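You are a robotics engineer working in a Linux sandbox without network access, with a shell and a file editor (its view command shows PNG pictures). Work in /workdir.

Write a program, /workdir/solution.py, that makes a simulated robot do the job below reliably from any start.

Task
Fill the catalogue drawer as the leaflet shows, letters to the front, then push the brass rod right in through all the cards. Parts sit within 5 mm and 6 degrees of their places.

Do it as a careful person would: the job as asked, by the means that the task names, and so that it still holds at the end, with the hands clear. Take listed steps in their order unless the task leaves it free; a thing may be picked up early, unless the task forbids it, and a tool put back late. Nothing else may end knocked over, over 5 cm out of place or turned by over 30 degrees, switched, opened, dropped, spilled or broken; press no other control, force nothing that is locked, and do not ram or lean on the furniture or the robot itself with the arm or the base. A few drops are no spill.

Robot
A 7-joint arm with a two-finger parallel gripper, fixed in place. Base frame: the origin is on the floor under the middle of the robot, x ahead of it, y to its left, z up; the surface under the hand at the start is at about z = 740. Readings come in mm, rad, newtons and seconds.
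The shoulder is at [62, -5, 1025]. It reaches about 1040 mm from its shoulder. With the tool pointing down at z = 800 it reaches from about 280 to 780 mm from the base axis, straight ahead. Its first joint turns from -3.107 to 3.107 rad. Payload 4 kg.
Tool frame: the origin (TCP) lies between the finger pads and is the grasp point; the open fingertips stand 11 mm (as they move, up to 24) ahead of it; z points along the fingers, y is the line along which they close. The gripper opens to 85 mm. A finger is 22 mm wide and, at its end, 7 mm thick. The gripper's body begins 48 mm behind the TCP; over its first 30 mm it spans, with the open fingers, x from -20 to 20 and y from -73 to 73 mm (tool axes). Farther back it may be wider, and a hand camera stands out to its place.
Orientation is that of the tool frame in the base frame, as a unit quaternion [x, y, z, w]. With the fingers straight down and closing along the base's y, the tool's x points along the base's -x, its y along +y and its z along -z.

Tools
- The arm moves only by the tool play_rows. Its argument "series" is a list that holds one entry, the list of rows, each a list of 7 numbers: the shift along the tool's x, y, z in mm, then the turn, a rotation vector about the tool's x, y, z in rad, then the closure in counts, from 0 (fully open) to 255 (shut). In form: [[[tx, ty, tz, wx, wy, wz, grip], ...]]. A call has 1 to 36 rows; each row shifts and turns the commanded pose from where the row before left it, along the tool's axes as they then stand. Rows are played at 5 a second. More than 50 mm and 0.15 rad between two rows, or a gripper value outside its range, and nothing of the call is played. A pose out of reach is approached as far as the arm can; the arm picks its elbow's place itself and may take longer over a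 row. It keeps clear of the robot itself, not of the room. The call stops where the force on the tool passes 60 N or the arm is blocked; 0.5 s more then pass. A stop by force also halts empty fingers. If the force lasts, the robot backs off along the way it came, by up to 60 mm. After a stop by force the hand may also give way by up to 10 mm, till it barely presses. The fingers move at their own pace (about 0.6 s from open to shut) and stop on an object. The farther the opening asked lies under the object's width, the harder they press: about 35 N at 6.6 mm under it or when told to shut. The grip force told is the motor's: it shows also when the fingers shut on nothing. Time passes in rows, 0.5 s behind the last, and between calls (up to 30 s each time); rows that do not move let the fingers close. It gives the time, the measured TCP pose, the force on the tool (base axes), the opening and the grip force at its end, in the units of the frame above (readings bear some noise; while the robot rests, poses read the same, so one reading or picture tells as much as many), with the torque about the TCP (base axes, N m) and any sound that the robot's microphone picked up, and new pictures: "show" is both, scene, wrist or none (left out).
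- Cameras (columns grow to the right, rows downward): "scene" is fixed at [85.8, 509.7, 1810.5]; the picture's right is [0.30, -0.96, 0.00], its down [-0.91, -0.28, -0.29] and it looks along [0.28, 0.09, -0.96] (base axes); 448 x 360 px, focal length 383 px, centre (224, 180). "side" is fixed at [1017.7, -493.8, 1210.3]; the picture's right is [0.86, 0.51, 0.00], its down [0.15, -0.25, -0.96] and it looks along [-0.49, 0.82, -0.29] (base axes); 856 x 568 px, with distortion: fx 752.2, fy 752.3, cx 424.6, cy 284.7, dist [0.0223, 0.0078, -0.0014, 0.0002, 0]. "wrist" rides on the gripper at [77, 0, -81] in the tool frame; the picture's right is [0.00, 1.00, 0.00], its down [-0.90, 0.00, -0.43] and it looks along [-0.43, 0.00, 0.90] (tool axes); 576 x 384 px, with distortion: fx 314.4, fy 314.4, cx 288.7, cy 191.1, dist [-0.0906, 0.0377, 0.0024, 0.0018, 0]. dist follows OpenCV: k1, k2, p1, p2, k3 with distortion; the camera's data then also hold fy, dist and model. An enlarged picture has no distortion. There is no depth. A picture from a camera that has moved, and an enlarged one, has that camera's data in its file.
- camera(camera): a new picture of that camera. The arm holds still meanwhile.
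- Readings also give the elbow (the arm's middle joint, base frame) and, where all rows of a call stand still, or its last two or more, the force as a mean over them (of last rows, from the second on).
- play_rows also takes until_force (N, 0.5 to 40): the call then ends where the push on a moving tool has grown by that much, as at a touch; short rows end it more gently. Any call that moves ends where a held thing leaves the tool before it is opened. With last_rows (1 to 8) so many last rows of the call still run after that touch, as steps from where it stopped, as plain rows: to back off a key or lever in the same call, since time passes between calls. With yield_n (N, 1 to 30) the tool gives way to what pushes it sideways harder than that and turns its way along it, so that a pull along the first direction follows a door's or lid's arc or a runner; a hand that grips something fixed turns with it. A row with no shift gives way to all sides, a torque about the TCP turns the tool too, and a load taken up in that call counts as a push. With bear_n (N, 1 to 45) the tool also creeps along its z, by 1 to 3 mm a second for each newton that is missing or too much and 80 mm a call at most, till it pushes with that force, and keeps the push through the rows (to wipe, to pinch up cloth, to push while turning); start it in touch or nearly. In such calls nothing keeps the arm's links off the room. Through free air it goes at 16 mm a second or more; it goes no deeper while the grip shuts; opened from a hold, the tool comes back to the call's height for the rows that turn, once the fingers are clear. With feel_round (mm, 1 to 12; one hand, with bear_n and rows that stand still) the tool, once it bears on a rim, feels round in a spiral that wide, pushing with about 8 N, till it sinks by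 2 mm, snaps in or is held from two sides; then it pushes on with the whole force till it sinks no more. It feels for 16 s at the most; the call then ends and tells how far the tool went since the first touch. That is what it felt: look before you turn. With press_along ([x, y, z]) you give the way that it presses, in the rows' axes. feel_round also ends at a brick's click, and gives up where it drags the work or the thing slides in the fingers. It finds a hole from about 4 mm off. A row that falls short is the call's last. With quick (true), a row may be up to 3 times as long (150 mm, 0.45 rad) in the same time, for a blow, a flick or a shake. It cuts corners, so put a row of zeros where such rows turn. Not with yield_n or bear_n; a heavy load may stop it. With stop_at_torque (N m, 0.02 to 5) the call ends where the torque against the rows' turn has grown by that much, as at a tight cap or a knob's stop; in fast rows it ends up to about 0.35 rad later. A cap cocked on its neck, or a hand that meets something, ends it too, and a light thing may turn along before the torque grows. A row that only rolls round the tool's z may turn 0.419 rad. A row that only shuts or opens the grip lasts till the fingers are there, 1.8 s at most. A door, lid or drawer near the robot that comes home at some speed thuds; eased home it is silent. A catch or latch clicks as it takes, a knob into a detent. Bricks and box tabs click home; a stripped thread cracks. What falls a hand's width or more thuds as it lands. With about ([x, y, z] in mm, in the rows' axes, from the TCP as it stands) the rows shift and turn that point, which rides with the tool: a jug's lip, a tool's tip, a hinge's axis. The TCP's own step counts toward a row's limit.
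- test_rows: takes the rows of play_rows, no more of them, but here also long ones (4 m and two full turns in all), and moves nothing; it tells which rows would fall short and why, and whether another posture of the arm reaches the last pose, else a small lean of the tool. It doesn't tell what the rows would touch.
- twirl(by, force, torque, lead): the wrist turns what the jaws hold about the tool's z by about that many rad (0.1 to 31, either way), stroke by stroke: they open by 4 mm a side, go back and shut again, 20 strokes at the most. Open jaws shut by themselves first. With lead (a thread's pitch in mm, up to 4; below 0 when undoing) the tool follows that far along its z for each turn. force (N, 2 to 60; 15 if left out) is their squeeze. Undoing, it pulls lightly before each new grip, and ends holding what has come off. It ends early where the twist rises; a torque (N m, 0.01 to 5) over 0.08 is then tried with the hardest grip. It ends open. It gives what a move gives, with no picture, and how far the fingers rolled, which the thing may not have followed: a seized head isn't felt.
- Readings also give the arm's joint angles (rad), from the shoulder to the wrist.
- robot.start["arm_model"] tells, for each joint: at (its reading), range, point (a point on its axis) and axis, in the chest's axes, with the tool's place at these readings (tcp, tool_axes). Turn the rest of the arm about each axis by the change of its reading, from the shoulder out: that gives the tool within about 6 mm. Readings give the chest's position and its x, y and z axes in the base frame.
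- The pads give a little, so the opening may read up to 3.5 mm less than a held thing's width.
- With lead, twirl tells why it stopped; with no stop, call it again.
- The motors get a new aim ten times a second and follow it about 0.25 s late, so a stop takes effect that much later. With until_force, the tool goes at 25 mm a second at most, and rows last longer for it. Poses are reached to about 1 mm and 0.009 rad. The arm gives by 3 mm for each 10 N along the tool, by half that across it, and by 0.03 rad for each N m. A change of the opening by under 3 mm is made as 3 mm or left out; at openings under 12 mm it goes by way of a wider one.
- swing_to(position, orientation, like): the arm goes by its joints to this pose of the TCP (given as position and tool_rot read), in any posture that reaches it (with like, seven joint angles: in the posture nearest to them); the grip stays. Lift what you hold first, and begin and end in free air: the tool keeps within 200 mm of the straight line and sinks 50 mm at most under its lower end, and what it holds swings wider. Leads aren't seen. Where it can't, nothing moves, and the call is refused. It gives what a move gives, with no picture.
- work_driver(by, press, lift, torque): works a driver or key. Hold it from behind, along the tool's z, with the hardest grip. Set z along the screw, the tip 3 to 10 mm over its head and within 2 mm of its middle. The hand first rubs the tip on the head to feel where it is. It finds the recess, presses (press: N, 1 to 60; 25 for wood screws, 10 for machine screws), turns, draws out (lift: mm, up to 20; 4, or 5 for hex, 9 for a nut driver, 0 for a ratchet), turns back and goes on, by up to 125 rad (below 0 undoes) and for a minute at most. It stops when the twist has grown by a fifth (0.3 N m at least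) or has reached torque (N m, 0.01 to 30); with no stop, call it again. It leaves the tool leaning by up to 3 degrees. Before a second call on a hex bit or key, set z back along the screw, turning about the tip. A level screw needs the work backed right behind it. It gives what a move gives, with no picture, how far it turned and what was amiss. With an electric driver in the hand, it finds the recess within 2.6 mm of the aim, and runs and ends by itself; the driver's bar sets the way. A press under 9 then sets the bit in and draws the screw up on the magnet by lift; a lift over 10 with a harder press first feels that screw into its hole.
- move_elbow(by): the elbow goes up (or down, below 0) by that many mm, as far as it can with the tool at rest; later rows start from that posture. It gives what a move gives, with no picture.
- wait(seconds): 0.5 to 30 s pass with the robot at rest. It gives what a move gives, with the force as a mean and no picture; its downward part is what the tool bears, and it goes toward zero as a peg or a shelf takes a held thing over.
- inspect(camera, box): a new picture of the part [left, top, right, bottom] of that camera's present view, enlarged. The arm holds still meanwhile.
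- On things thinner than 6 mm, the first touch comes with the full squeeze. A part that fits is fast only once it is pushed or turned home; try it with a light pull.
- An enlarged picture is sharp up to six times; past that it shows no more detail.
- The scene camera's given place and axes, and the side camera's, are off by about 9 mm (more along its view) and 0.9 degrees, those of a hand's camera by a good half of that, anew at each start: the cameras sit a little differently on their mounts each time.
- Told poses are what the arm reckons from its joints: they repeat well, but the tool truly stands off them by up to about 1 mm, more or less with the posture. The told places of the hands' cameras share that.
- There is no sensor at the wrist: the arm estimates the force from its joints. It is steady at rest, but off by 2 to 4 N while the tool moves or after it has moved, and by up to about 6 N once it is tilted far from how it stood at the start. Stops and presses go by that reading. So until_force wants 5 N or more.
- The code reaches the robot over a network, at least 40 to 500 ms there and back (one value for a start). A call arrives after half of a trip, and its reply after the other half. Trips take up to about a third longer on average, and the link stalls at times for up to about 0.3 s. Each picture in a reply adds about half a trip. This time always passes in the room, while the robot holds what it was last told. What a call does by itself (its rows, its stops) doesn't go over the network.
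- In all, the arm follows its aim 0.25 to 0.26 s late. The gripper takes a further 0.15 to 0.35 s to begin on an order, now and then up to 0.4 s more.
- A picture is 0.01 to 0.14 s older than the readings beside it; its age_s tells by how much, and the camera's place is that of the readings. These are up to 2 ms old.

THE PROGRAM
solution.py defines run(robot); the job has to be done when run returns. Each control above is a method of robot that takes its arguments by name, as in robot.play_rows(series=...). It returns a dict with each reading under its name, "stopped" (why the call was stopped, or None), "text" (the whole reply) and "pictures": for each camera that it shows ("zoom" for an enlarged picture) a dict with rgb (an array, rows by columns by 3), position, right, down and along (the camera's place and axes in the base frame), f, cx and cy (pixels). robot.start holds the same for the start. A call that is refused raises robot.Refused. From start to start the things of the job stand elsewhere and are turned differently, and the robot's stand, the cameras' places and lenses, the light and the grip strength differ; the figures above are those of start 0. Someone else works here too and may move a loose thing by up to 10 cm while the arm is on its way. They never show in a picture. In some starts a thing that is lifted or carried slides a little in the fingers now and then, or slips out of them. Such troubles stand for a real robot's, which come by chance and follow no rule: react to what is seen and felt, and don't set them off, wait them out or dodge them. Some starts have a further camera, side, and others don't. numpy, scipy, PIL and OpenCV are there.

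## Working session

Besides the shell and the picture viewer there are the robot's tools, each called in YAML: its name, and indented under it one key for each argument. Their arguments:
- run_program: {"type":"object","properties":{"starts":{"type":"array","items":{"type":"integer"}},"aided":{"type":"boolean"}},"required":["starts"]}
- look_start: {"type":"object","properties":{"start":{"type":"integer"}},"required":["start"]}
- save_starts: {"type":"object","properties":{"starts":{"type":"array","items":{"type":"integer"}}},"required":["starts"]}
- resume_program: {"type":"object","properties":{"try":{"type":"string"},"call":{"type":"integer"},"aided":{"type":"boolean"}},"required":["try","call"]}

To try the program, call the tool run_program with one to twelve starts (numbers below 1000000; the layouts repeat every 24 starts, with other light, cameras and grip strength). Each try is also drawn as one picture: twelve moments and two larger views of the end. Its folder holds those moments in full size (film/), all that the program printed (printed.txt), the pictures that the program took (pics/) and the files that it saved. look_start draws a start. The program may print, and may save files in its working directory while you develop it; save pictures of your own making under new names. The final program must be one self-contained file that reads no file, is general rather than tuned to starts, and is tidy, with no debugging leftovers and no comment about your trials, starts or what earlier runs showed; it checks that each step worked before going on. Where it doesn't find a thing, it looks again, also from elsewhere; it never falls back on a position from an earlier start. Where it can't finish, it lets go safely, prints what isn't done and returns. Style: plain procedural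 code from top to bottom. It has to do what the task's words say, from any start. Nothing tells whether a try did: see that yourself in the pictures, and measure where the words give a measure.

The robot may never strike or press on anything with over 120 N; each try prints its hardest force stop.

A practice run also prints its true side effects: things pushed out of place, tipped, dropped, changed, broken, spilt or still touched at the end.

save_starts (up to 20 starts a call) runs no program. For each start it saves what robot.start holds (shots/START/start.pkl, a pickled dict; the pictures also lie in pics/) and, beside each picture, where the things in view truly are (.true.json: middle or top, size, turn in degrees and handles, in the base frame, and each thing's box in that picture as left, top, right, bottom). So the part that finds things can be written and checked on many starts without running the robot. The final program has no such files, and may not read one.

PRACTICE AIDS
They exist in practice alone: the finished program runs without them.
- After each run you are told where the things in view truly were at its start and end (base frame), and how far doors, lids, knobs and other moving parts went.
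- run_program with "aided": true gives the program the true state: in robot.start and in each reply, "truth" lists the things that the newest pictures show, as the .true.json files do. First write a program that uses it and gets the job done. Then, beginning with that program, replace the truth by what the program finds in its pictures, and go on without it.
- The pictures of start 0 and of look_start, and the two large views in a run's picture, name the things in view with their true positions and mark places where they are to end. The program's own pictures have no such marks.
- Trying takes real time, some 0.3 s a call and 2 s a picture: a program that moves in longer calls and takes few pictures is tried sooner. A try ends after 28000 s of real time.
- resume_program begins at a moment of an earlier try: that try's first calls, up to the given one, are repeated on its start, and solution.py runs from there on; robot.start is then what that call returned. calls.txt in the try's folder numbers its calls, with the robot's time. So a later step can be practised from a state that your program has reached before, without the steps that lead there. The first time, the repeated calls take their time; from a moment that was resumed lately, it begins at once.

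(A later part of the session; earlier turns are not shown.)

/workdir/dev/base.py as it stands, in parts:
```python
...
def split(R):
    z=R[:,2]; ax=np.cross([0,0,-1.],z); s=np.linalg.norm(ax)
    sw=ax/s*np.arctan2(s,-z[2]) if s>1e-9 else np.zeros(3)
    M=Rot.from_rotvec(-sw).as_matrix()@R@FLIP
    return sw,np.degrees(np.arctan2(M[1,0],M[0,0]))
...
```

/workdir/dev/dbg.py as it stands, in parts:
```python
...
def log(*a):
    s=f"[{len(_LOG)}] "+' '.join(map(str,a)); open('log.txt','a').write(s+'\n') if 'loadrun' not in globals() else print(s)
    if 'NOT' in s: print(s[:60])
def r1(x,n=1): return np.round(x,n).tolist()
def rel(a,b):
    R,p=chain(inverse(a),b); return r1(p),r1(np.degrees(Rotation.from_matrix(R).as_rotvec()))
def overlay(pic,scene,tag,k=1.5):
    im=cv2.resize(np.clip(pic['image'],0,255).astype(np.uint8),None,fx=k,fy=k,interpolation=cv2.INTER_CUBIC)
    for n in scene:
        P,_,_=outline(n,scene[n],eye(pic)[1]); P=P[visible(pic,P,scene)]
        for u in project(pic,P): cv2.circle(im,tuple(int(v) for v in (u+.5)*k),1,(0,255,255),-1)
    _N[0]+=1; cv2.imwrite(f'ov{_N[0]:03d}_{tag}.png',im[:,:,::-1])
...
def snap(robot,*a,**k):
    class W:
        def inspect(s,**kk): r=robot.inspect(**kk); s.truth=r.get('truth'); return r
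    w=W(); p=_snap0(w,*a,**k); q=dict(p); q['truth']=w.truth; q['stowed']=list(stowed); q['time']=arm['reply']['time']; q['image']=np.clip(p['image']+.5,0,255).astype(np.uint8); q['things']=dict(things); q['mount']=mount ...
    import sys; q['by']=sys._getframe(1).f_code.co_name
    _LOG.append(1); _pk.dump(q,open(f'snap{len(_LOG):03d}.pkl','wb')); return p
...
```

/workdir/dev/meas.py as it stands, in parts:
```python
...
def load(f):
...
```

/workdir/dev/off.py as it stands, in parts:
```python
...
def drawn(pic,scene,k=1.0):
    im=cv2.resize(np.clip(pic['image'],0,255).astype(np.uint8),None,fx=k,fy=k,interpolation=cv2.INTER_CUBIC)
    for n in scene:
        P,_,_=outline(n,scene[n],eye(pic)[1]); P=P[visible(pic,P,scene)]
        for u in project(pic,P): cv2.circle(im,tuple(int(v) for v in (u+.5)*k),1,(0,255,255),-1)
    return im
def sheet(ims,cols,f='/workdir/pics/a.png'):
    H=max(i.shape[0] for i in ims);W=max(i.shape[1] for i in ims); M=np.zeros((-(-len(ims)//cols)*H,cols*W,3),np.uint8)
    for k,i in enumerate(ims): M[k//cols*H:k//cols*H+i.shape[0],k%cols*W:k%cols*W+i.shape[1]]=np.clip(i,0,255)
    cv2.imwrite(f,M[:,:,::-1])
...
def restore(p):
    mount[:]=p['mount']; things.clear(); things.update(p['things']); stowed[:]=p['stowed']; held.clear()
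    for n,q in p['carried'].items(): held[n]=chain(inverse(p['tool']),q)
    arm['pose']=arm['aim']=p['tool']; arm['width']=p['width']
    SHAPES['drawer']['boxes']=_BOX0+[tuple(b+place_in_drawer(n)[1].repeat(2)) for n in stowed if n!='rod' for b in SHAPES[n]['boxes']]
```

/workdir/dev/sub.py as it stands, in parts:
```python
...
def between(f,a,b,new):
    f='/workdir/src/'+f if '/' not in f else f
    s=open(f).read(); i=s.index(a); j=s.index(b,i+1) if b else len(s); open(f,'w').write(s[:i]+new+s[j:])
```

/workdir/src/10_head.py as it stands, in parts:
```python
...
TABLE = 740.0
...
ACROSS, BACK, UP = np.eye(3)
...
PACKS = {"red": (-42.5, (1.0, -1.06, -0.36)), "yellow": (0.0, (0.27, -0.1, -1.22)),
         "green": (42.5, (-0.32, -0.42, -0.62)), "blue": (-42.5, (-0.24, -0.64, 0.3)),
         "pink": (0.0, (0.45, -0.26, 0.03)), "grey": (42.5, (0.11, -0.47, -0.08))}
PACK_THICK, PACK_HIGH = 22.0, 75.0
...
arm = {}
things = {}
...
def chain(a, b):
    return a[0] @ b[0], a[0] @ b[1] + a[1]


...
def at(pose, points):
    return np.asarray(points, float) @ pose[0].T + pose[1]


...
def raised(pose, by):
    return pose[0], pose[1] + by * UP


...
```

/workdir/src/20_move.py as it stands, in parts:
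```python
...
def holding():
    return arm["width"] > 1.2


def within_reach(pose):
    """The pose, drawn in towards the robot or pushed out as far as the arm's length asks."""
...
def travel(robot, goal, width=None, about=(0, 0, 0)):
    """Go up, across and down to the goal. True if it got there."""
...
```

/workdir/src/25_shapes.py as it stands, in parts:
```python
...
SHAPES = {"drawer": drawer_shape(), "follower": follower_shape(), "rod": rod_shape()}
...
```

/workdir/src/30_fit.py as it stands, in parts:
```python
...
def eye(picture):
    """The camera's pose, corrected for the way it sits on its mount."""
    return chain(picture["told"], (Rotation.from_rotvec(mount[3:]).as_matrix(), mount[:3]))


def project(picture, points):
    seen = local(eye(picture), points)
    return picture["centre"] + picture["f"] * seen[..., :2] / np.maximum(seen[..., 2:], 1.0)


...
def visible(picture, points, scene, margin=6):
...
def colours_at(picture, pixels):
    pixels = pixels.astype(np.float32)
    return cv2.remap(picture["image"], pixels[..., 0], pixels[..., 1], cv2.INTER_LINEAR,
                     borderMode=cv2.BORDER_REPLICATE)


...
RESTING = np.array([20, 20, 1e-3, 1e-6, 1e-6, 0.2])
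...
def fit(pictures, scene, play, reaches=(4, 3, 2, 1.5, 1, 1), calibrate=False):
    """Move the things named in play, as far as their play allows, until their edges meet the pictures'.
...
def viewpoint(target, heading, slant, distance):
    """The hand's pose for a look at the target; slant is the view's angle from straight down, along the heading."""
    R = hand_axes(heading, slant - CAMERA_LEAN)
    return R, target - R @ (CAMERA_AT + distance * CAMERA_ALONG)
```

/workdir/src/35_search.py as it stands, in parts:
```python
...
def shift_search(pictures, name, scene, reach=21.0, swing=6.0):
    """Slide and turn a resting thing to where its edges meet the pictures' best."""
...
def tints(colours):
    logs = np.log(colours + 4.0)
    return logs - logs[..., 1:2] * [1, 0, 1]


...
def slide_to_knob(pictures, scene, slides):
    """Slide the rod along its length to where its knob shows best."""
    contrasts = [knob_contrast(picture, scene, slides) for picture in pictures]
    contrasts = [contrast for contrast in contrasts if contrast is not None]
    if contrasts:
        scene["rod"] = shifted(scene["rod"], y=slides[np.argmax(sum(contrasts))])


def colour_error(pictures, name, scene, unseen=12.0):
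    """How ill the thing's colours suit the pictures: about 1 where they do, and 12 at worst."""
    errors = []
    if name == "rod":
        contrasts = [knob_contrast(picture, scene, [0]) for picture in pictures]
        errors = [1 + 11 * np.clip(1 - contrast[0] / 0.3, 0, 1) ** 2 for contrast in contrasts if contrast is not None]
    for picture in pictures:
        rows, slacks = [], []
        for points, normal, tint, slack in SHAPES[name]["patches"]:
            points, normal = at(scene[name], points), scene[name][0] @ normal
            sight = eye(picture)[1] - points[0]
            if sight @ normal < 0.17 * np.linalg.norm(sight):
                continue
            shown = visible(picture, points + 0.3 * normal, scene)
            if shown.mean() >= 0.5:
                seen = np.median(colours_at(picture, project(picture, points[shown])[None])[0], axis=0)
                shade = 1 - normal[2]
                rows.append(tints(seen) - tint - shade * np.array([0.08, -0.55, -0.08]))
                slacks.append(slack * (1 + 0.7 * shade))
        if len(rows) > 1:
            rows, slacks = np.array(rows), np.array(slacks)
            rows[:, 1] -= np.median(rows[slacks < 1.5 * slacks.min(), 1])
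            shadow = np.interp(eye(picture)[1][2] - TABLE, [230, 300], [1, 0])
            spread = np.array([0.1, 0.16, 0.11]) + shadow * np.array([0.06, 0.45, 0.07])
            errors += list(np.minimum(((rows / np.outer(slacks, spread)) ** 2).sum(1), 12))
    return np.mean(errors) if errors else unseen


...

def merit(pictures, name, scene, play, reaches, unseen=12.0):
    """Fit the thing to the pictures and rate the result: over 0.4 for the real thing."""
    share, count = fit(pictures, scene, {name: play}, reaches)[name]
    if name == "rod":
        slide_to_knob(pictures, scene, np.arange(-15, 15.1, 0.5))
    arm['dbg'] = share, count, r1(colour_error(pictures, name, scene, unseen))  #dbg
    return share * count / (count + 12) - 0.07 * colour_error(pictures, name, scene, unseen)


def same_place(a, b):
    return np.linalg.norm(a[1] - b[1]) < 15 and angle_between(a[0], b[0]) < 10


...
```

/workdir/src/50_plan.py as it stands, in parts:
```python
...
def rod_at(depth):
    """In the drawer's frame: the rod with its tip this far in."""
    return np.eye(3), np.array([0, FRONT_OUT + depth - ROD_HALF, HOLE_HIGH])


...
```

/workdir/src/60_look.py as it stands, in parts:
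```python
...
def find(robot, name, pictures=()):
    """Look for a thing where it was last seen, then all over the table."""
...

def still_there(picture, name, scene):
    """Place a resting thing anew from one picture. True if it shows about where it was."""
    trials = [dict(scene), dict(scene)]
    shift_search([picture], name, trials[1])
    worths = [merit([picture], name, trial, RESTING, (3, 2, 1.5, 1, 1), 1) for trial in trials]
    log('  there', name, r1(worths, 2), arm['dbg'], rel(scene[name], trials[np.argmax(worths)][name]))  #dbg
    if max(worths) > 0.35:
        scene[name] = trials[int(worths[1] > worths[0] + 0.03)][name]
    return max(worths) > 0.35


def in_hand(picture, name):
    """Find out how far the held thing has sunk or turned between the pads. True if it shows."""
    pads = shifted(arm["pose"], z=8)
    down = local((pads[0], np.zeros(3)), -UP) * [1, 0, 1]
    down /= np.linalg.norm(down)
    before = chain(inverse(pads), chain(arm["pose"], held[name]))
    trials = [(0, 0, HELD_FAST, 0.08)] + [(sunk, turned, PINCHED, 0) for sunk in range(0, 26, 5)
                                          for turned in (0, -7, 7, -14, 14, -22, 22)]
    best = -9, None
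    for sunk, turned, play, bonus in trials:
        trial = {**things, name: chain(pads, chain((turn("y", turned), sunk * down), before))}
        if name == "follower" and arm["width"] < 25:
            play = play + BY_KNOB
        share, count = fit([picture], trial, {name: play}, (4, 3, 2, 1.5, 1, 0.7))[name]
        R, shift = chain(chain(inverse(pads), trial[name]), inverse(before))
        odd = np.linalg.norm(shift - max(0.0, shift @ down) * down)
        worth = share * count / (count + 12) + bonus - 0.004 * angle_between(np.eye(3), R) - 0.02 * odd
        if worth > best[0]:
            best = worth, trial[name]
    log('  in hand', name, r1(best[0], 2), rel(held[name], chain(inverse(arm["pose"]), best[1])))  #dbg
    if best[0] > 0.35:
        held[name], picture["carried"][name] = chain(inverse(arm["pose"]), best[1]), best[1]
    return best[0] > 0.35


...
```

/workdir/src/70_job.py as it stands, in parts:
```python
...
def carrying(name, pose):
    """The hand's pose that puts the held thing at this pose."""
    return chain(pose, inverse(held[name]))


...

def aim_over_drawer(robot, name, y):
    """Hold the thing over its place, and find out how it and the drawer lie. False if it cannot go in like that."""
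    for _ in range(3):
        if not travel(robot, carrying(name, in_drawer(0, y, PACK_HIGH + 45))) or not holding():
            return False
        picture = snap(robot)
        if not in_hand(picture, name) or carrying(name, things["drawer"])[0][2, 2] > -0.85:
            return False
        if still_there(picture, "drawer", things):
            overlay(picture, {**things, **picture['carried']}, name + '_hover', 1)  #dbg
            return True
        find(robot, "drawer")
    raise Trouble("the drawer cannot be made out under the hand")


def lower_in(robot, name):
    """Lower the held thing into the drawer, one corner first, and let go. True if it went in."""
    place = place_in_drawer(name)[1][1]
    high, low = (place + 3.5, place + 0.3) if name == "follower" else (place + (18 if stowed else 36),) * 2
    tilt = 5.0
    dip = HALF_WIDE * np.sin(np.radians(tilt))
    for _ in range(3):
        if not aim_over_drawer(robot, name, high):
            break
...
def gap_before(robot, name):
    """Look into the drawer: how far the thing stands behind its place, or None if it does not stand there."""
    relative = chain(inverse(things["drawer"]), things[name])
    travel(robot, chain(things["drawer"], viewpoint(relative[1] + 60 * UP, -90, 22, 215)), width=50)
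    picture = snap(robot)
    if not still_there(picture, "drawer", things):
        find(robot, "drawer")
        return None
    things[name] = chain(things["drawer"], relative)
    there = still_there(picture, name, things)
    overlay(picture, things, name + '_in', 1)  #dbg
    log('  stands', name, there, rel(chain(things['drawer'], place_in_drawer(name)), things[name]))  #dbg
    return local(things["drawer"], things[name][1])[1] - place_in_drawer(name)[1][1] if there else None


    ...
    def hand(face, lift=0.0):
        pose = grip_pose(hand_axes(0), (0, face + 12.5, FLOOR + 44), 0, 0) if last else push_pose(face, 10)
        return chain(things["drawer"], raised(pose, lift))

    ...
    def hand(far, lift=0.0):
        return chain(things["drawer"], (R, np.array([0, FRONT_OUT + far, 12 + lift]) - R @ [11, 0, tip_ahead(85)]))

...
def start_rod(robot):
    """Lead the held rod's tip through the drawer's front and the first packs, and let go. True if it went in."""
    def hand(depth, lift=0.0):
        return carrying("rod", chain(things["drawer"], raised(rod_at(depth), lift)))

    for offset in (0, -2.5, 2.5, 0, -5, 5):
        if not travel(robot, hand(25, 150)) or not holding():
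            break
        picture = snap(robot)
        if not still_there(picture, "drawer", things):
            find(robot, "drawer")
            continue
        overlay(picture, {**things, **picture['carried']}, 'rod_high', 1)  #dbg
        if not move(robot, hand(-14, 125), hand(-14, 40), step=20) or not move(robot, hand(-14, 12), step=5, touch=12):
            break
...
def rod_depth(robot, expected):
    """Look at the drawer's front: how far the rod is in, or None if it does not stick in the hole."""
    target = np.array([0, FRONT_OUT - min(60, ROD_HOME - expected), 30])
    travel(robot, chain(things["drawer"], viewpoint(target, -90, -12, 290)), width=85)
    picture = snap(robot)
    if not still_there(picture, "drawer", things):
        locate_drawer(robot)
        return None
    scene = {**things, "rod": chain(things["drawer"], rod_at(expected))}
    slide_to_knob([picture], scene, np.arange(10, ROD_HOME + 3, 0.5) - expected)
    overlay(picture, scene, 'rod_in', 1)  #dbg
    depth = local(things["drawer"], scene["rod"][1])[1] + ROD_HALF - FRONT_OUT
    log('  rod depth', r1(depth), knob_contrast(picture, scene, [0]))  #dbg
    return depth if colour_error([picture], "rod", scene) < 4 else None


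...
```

```bash
cd /workdir && cat > dev/t19.py <<'E'
exec(open('dev/off.py').read())
ims=[]
for r,k,n in (('024_start39',17,'drawer'),('024_start42',28,'drawer'),('024_start57',21,'drawer'),('024_start54',53,'follower')):
    p=pickle.load(open(f'runs/{r}/snap{k:03d}.pkl','rb')); p['image']=p['image'].astype(np.float32); restore(p)
    im=drawn(p,{},.8)
    for points,normal,tint,slack in SHAPES[n]['patches']:
        P=at(things[n],points); v=visible(p,P+.3*things[n][0]@normal,things)
        if v.mean()>=.5:
            c=np.median(colours_at(p,project(p,P[v])[None])[0],axis=0); print(r,r1(c,0),r1(tints(c),2),tint if not hasattr(tint,'shape') else r1(tint,2))
            for u in project(p,P[v]): cv2.circle(im,tuple(int(x*.8) for x in u),2,(0,255,255),-1)
    ims.append(im)
sheet(ims,2)
E
python dev/t19.py
```

```text
024_start39 [189.0, 139.0, 97.0] [0.3, 4.96, -0.35] (0.34, 0.0, -0.52)
024_start39 [48.0, 34.0, 24.0] [0.33, 3.63, -0.29] (0.34, 0.0, -0.52)
024_start42 [178.0, 140.0, 105.0] [0.23, 4.97, -0.28] (0.34, 0.0, -0.52)
024_start42 [49.0, 34.0, 24.0] [0.33, 3.64, -0.31] (0.34, 0.0, -0.52)
024_start57 [217.0, 166.0, 115.0] [0.26, 5.14, -0.36] (0.34, 0.0, -0.52)
024_start57 [74.0, 50.0, 31.0] [0.36, 4.0, -0.44] (0.34, 0.0, -0.52)
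024_start54 [188.0, 141.0, 93.0] [0.28, 4.98, -0.4] (0.34, 0.0, -0.52)
024_start54 [68.0, 51.0, 34.0] [0.26, 4.01, -0.38] (0.34, 0.0, -0.52)
024_start54 [104.0, 73.0, 41.0] [0.34, 4.34, -0.52] (0.34, 0.0, -0.52)
024_start54 [47.0, 33.0, 21.0] [0.31, 3.62, -0.39] (0.34, 0.0, -0.52)
024_start54 [50.0, 36.0, 22.0] [0.3, 3.68, -0.42] [0.54, -1.1, -0.82]
024_start54 [50.0, 35.0, 21.0] [0.33, 3.66, -0.45] (0.34, 0.0, -0.52)
024_start54 [71.0, 50.0, 30.0] [0.34, 3.98, -0.46] (0.34, 0.0, -0.52)
```

View /workdir/pics/a.png

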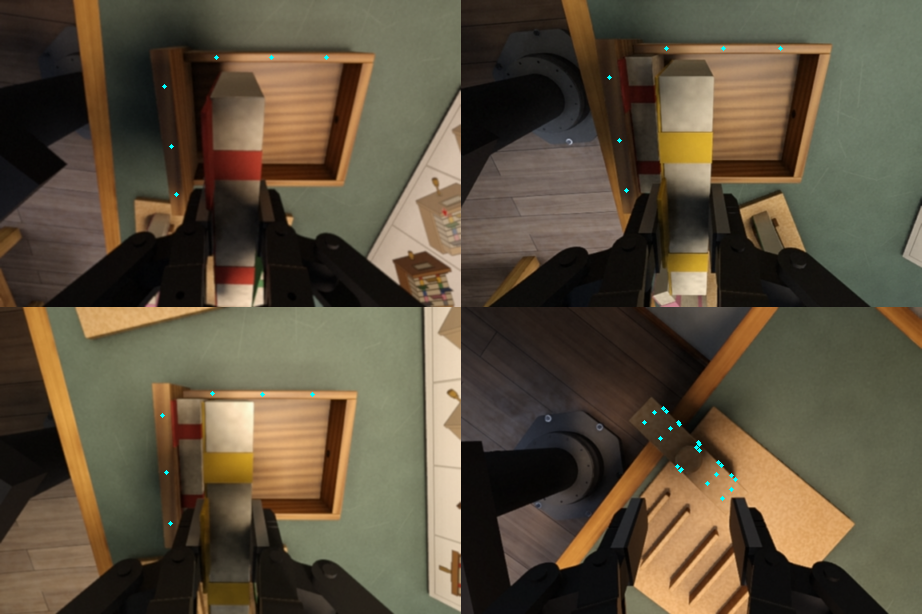

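```bash
cd /workdir && cat > dev/there.py <<'E'
import glob,re,ast,sys,numpy as np,collections
D=collections.defaultdict(list)
for d in sorted(sum((glob.glob(f'runs/{p}*/log.txt') for p in sys.argv[1:]),[])):
    for l in open(d):
        m=re.match(r'\[(\d+)\]\s+there (\w+) (\[.*?\]) (\(.*?\)) (\(.*\))',l)
        if m:
            w=max(ast.literal_eval(m[3])); s,c,e=ast.literal_eval(m[4]); k=m[2] if m[2] in('drawer','follower','rod') else 'pack'
            D[k].append((w,s,c,e,d.split('/')[1][:3]+'/'+d.split('start')[1][:-8],int(m[1]),m[2]))
for k,v in D.items():
    a=np.array([x[:4] for x in v]); print(k,len(v),'share pct',np.percentile(a[:,1],[2,10,50]).round(2),'count',np.percentile(a[:,2],[2,10,50]),'col',np.percentile(a[:,3],[50,90,98]).round(1))
    print('   low:',[(x[:6]) for x in sorted(v,key=lambda x:x[1]*x[2]/(x[2]+12))[:9]])
E
python dev/there.py 022 023 024
```

```text
drawer 570 share pct [0.69 0.77 0.86] count [ 45.76  85.   160.5 ] col [1.  3.  7.5]
   low: [(-0.59, 0.21, 75, 11.4, '023/38', 11), (0.3, 0.38, 15, 1, '024/41', 62), (-0.43, 0.25, 77, 9.2, '022/31', 10), (0.15, 0.32, 63, 7.6, '023/38', 10), (0.2, 0.35, 41, 1, '023/37', 82), (0.22, 0.42, 27, 1, '023/37', 83), (0.28, 0.47, 91, 1.9, '022/31', 9), (0.38, 0.55, 151, 1.9, '023/24', 15), (0.45, 0.67, 42, 1, '024/41', 61)]
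pack 493 share pct [0.74 0.81 0.9 ] count [ 58.  79. 102.] col [0.8 1.5 2. ]
   low: [(-0.12, 0.18, 31, 6.7, '022/30', 15), (-0.11, 0.23, 42, 4.1, '022/33', 15), (0.5, 0.6, 64, 0.6, '022/24', 40), (0.46, 0.67, 48, 1.1, '024/45', 18), (0.51, 0.67, 49, 0.4, '022/24', 24), (0.46, 0.74, 59, 2.3, '022/24', 29), (0.55, 0.77, 48, 0.9, '024/45', 19), (0.58, 0.68, 127, 0.6, '022/24', 37), (0.61, 0.72, 77, 0.3, '024/41', 21)]
follower 89 share pct [0.48 0.79 0.88] count [45.56 57.   76.  ] col [ 0.7  9.9 10.5]
   low: [(-0.33, 0.02, 1, 4.7, '023/33', 51), (0.62, 0.4, 47, 1.0, '023/38', 65), (0.68, 0.51, 59, 0.5, '024/47', 60), (0.61, 0.53, 62, 1.0, '023/34', 52), (0.54, 0.71, 57, 0.6, '024/44', 52), (0.58, 0.72, 57, 0.2, '024/40', 67), (0.53, 0.7, 72, 1, '022/24', 49), (0.6, 0.79, 67, 1, '024/40', 55), (-0.06, 0.82, 56, 10.5, '024/54', 97)]
rod 34 share pct [0.61 0.68 0.8 ] count [57.64 63.6  73.  ] col [1. 1. 1.]
   low: [(0.47, 0.6, 59, 1.0, '023/30', 71), (0.44, 0.61, 59, 1.0, '023/36', 62), (0.59, 0.67, 65, 1.0, '023/34', 62), (0.53, 0.67, 66, 1.0, '024/40', 77), (0.56, 0.71, 55, 1, '023/38', 76), (0.56, 0.71, 70, 1.0, '023/37', 90), (0.58, 0.71, 70, 1.0, '024/41', 74), (0.59, 0.72, 71, 1.0, '024/45', 68), (0.55, 0.73, 71, 1.0, '022/29', 56)]
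```

```bash
cd /workdir && N=14 python dev/an.py 024_start40 024_start41 024_start44 024_start45 024_start46 024_start47 024_start48 | grep -v "swing not\|wide rod\|near rod False" | cut -c1-150
```

```text
== 024_start40
  [20] there drawer [0.41, 0.41] (0.82, 162, 5.0) ([-0, 0.3, 0], [0, -0, 0.1])
  [26] in hand green 0.72 ([0.1, -0.4, -4.9], [-0, -0.2, 0])
  [32] in hand blue 0.66 ([-1, -0.1, -23.8], [-0, 0.4, -0])
  [43] move short row 5 the held thing left the tool; ([191.1, -51.3, -3.6], [-0.2, 0.1, 3.1]) [-1.9, 0.5, -1.2] [1.33, 0.86, -0
  [43] ODD dropped grey [188.9, 631.4, 951.3] 369.4
  [46] near grey False [(0.79, [155, 649, 752], -49.0), (0.46, [155, 650, 752], 132.0), (0.05, [140, 665.0
  [49] there drawer [0.44, 0.44] (0.77, 159, 3.9) ([0.7, 0.1, -0], [0, 0, -0.3])
  [56] in hand follower 0.48 ([-4.8, -5.2, 0.6], [-2.9, 3, -0.3])
  [56] move short row 17 the force on the tool changed ([13.8, 4.4, -16.1], [3.6, -3.4, 1.6]) [-1.5, 1.2, -1.8] [1.28, 0.73, 0.0
  [57] lowered follower False ([-1.8, 68.5, 51.1], [1, 4.5, 0.2]) [-1.5, 1.2, -1.8]
  [58] move short row 17 the force on the tool changed ([13.6, 6.1, -13.5], [2.9, -3.7, 1.6]) [0.3, 0, -2.3] [1.27, 0.73, 0.05
  [59] lowered follower False ([-1.7, 67.1, 48.3], [-0, 5.3, -1.1]) [0.3, 0, -2.3]
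  [60] move short row 18 the force on the tool changed ([11.6, 4.4, -12.6], [3, -3, 1.5]) [-1.9, -0.1, -2.9] [1.28, 0.74, 0.
  [61] lowered follower False ([-3.6, 68.9, 46.6], [0.7, 5.1, -1.2]) [-1.9, -0.1, -2.9]
== 024_start41
  [10] move short row 2 the force on the tool changed ([-1, 0.3, -9.1], [0, 0.1, 0]) [-1.7, -0.6, 0.3] [0.87, 0.82, 0.01, 
  [11] there drawer [0.62, 0.92] (0.98, 355, 0.4) ([-1.3, 12.1, 0], [0, -0, -0])
  [17] in hand red 0.68 ([0.2, -0.3, -6.3], [-0, 0.1, 0])
  [29] in hand green 0.72 ([0, -0, -4.2], [-0, 0, 0])
  [50] grip follower cost 5.3 22.5 inf open 85.0 lean 35.0 rest ([412, 686, 802], [0.5, -0.9, 0])
  [53] grip follower cost 2.3 7.6 inf open 58.0 lean 45.0 rest ([449, 595, 740], [0, 0, 1])
  [56] in hand follower 0.39 ([10.7, -0.3, -3.9], [0, -9.9, -0])
  [62] there drawer [0.3, 0.14] (0.38, 15, 1) ([0.1, -2.7, -0], [-0, 0, 0.2])
  [65] near drawer False [(0.72, [469, 563, 740], -46.0), (0.08, [441, 591, 740], -45.0), (-0.05, [489, 58
== 024_start44
  [44] in hand grey 0.62 ([-0.5, 0.2, -23.2], [-0, 0.1, 0.1])
  [68] rod depth 71.5 [0.41871097]
== 024_start45
  [47] grip follower cost 7.3 23.3 inf open 85.0 lean 30.0 rest ([412, 686, 802], [-0.9, -0.5, 0])
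  [50] grip follower cost 1.8 7.6 inf open 58.0 lean 40.0 rest ([402, 589, 740], [0, 0, 1])
== 024_start46
== 024_start47
  [20] there drawer [0.24, 0.24] (0.84, 163, 7.8) ([0.1, -0.2, 0], [0, -0, 0.1])
  [23] near drawer False [(0.67, [287, 512, 740], -40.0), (0.04, [275, 498, 740], 140.0), (-0.08, [118, 58
  [24] there drawer [0.35, 0.35] (0.86, 166, 6.5) ([-0.2, -0.4, -0], [0, -0, 0.1])
  [27] near drawer False [(0.68, [287, 512, 740], -40.0), (-0.01, [408, 343, 740], -134.0), (-0.1, [194, 4
  [28] there drawer [0.36, 0.36] (0.85, 164, 6.2) ([-0.2, -0.4, 0], [0, -0, 0])
== 024_start48
  [14] there drawer [0.44, 0.44] (0.86, 271, 5.4) ([0.3, 0.3, 0], [0, 0, -0.1])
  [20] there drawer [0.43, 0.42] (0.83, 235, 5.3) ([0.4, 0.8, 0], [0, 0, 0])
  [47] grip follower cost 8.8 23.3 inf open 85.0 lean 45.0 rest ([547, 598, 802], [0.3, -1, 0])
  [50] grip follower cost 2.8 7.3 inf open 58.0 lean 50.0 rest ([515, 623, 740], [0, 0, 1])
  [56] in hand follower 0.41 ([1.4, 1.6, -1.7], [0.7, -0.5, -0.1])
```

```bash
cd /workdir && python - <<'E'
from dev.sub import *
between('60_look.py','def still_there','def in_hand','''def still_there(picture, name, scene):
    """Place a resting thing anew from one picture, by its edges. True if it shows about where it was."""
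    trials = [dict(scene), dict(scene)]
    shift_search([picture], name, trials[1])
    worths = [merit([picture], name, trial, RESTING, (3, 2, 1.5, 1, 1), 0.015) for trial in trials]
    log('  there', name, r1(worths, 2), arm['dbg'], rel(scene[name], trials[np.argmax(worths)][name]))  #dbg
    if max(worths) > 0.4:
        scene[name] = trials[int(worths[1] > worths[0] + 0.03)][name]
    return max(worths) > 0.4


''')
between('35_search.py','def merit','def same_place','''def merit(pictures, name, scene, play, reaches, strict=0.07):
    """Fit the thing to the pictures and rate the result: over 0.4 for the real thing. Strict weighs the colours."""
    share, count = fit(pictures, scene, {name: play}, reaches)[name]
    if name == "rod":
        slide_to_knob(pictures, scene, np.arange(-15, 15.1, 0.5))
    arm['dbg'] = share, count, r1(colour_error(pictures, name, scene))  #dbg
    return share * count / (count + 12) - strict * colour_error(pictures, name, scene)


''')
sub('35_search.py','def colour_error(pictures, name, scene, unseen=12.0):','def colour_error(pictures, name, scene):')
sub('35_search.py','if errors else unseen','if errors else 12.0')
sub('35_search.py','''            shadow = np.interp(eye(picture)[1][2] - TABLE, [230, 300], [1, 0])
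''','''            shadow = np.interp(eye(picture)[1][2] - TABLE, [230, 300], [1, 0.1 if name in PACKS else 0.6])
''')
E
cat > dev/t23.py <<'E'
exec(open('dev/off.py').read())
log=lambda *a:None
import collections
D=collections.defaultdict(list)
for d in sorted(glob.glob('runs/024*')+glob.glob('runs/023*3[78]')+glob.glob('runs/022*3[013]')):
    for k,f in enumerate(sorted(glob.glob(d+'/snap*.pkl'))):
        p=pickle.load(open(f,'rb'))
        if p['by'] not in('aim_over_drawer','gap_before','start_rod','rod_depth','pick_up'): continue
        p['image']=p['image'].astype(np.float32); restore(p)
        n='drawer'
        if p['by']=='pick_up':
            n=min(things,key=lambda n:np.linalg.norm(things[n][1][:2]-p['tool'][1][:2]))
            if n in PACKS: continue
        t=dict(things); w=merit([p],n,t,RESTING,(3,2,1.5,1,1),0.015); D[n,p['by']].append((round(float(w),2),arm['dbg'],d[5:8]+'/'+d[-2:],k+1))
for k,v in D.items(): print(k,len(v),np.percentile([x[0] for x in v],[10,50]).round(2),sorted(v)[:5])
E
python dev/t23.py
```

```text
('drawer', 'pick_up') 39 [0.63 0.82] [(-0.05, (0.19, 26, 12.0), '022/31', 9), (0.04, (0.28, 41, 12.0), '023/38', 10), (0.51, (0.9, 40, 12.0), '024/45', 51), (0.57, (0.81, 146, 12.0), '024/54', 10), (0.65, (0.9, 135, 12.0), '022/33', 9)]
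('drawer', 'aim_over_drawer') 100 [0.61 0.79] [(0.27, (0.59, 38, 12.0), '024/41', 59), (0.48, (0.81, 52, 12.0), '022/31', 46), (0.51, (0.83, 60, 12.0), '024/40', 56), (0.52, (0.89, 43, 12.0), '024/40', 60), (0.52, (0.89, 44, 12.0), '024/40', 58)]
('drawer', 'gap_before') 151 [0.51 0.73] [(0.33, (0.66, 41, 12.0), '024/41', 61), (0.4, (0.46, 94, 0.2), '022/33', 15), (0.42, (0.59, 135, 8.1), '022/30', 15), (0.42, (0.71, 67, 12.0), '023/38', 65), (0.43, (0.68, 108, 12.0), '024/54', 46)]
('follower', 'pick_up') 49 [0.67 0.73] [(0.48, (0.78, 66, 12.0), '024/40', 55), (0.54, (0.93, 40, 12.0), '024/45', 52), (0.6, (0.96, 53, 12.0), '024/48', 52), (0.65, (0.83, 57, 2.3), '024/54', 97), (0.67, (0.84, 61, 2.2), '024/54', 93)]
('rod', 'pick_up') 22 [0.51 0.62] [(0.4, (0.51, 50, 1.0), '023/38', 75), (0.46, (0.77, 61, 12.0), '023/38', 76), (0.51, (0.81, 71, 12.0), '024/45', 69), (0.55, (0.67, 66, 1.0), '024/40', 77), (0.56, (0.87, 67, 12.0), '024/44', 63)]
('drawer', 'start_rod') 11 [0.53 0.59] [(0.53, (0.81, 82, 12.0), '024/44', 64), (0.53, (0.81, 82, 12.0), '024/45', 70), (0.56, (0.84, 86, 12.0), '022/31', 59), (0.58, (0.87, 87, 12.0), '023/38', 77), (0.59, (0.87, 88, 12.0), '024/41', 76)]
('drawer', 'rod_depth') 24 [0.26 0.66] [(-0.04, (0.21, 24, 12.0), '023/37', 82), (0.19, (0.44, 59, 12.0), '023/38', 84), (0.24, (0.49, 78, 12.0), '023/38', 82), (0.29, (0.55, 74, 12.0), '023/38', 85), (0.33, (0.58, 93, 12.0), '023/38', 83)]
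```

```bash
cd /workdir && python - <<'E'
from dev.sub import *
sub('60_look.py','(3, 2, 1.5, 1, 1), 0.015) for','(3, 2, 1.5, 1, 1), 0) for')
sub('60_look.py','max(worths) > 0.4','max(worths) > 0.44',2)
sub('60_look.py','''def in_hand(picture, name):''','''def view_drawer(robot, hand, width=None):
    """Go to a pose that is given in the drawer's frame, and place the drawer anew from there.

    Returns the picture, or None if the hand did not get there.
    """
    for searched in (False, True):
        if not travel(robot, within_reach(chain(things["drawer"], hand)), width=width):
            return None
        picture = snap(robot)
        if still_there(picture, "drawer", things) or searched:
            return picture
        find(robot, "drawer")


def in_hand(picture, name):''')
between('70_job.py','def aim_over_drawer','def lower_in','''def aim_over_drawer(robot, name, y):
    """Hold the thing over its place, and find out how it and the drawer lie. False if it cannot go in like that."""
    picture = view_drawer(robot, carrying(name, (np.eye(3), np.array([0, y, PACK_HIGH + 45]))))
    if not picture or not holding() or not in_hand(picture, name):
        return False
    overlay(picture, {**things, **picture['carried']}, name + '_hover', 1)  #dbg
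    return carrying(name, things["drawer"])[0][2, 2] < -0.85


''')
between('70_job.py','    travel(robot, chain(things["drawer"], viewpoint(relative','    overlay(picture, things, name','''    picture = view_drawer(robot, viewpoint(relative[1] + 60 * UP, -90, 22, 215), 50)
    things[name] = chain(things["drawer"], relative)
    there = picture and still_there(picture, name, things)
''')
sub('70_job.py','''    overlay(picture, things, name + '_in', 1)  #dbg''','''    picture and overlay(picture, things, name + '_in', 1)  #dbg''')
between('70_job.py','        if not travel(robot, hand(25, 150))','        overlay(picture, {**things','''        picture = view_drawer(robot, carrying("rod", raised(rod_at(25), 150)))
        if not picture or not holding():
            break
''')
between('70_job.py','    travel(robot, chain(things["drawer"], viewpoint(target, -90, -12','    scene = {**things, "rod"','''    picture = view_drawer(robot, viewpoint(target, -90, -12, 290), 85)
    if not picture:
        return None
''')
E
./mk dev/dbg.py; sed -n '/^def gap_before/,/^def push_forward/p;/^def start_rod/,/^def push_rod/p' src/70_job.py | head -70
```

```text
def gap_before(robot, name):
    """Look into the drawer: how far the thing stands behind its place, or None if it does not stand there."""
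    relative = chain(inverse(things["drawer"]), things[name])
    picture = view_drawer(robot, viewpoint(relative[1] + 60 * UP, -90, 22, 215), 50)
    things[name] = chain(things["drawer"], relative)
    there = picture and still_there(picture, name, things)
    picture and overlay(picture, things, name + '_in', 1)  #dbg
    log('  stands', name, there, rel(chain(things['drawer'], place_in_drawer(name)), things[name]))  #dbg
    return local(things["drawer"], things[name][1])[1] - place_in_drawer(name)[1][1] if there else None


def push_forward(robot, name, gap):
def start_rod(robot):
    """Lead the held rod's tip through the drawer's front and the first packs, and let go. True if it went in."""
    def hand(depth, lift=0.0):
        return carrying("rod", chain(things["drawer"], raised(rod_at(depth), lift)))

    for offset in (0, -2.5, 2.5, 0, -5, 5):
        picture = view_drawer(robot, carrying("rod", raised(rod_at(25), 150)))
        if not picture or not holding():
            break
        overlay(picture, {**things, **picture['carried']}, 'rod_high', 1)  #dbg
        if not move(robot, hand(-14, 125), hand(-14, 40), step=20) or not move(robot, hand(-14, 12), step=5, touch=12):
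            break
        if not rod_in_hand(robot) or at(hand(0), CAMERA_FOOT)[2] < TABLE + FRONT_HIGH + 2:
            break
        move(robot, hand(-14, offset), hand(-5, offset), step=5, touch=12)
        free = arm["force"]
        move(robot, hand(11, offset), step=4, touch=12)
        log('  rod entry', offset, r1(resistance(free)))  #dbg
        if not holding():
            break
        if resistance(free) < 3:
            for depth in (30, 48, 66):
                move(robot, hand(depth, offset / 2), step=4, touch=12)
                log('  rod at', depth, r1(resistance(free)))  #dbg
            let_go(robot, 28)
            return True
        move(robot, hand(-14, offset), step=8)
    log('ODD rod laid down', holding())  #dbg
    lay_down(robot, 28)
    return False


def rod_depth(robot, expected):
    """Look at the drawer's front: how far the rod is in, or None if it does not stick in the hole."""
    target = np.array([0, FRONT_OUT - min(60, ROD_HOME - expected), 30])
    picture = view_drawer(robot, viewpoint(target, -90, -12, 290), 85)
    if not picture:
        return None
    scene = {**things, "rod": chain(things["drawer"], rod_at(expected))}
    slide_to_knob([picture], scene, np.arange(10, ROD_HOME + 3, 0.5) - expected)
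    overlay(picture, scene, 'rod_in', 1)  #dbg
    depth = local(things["drawer"], scene["rod"][1])[1] + ROD_HALF - FRONT_OUT
    log('  rod depth', r1(depth), knob_contrast(picture, scene, [0]))  #dbg
    return depth if colour_error([picture], "rod", scene) < 4 else None


def push_rod(robot, depth):
```

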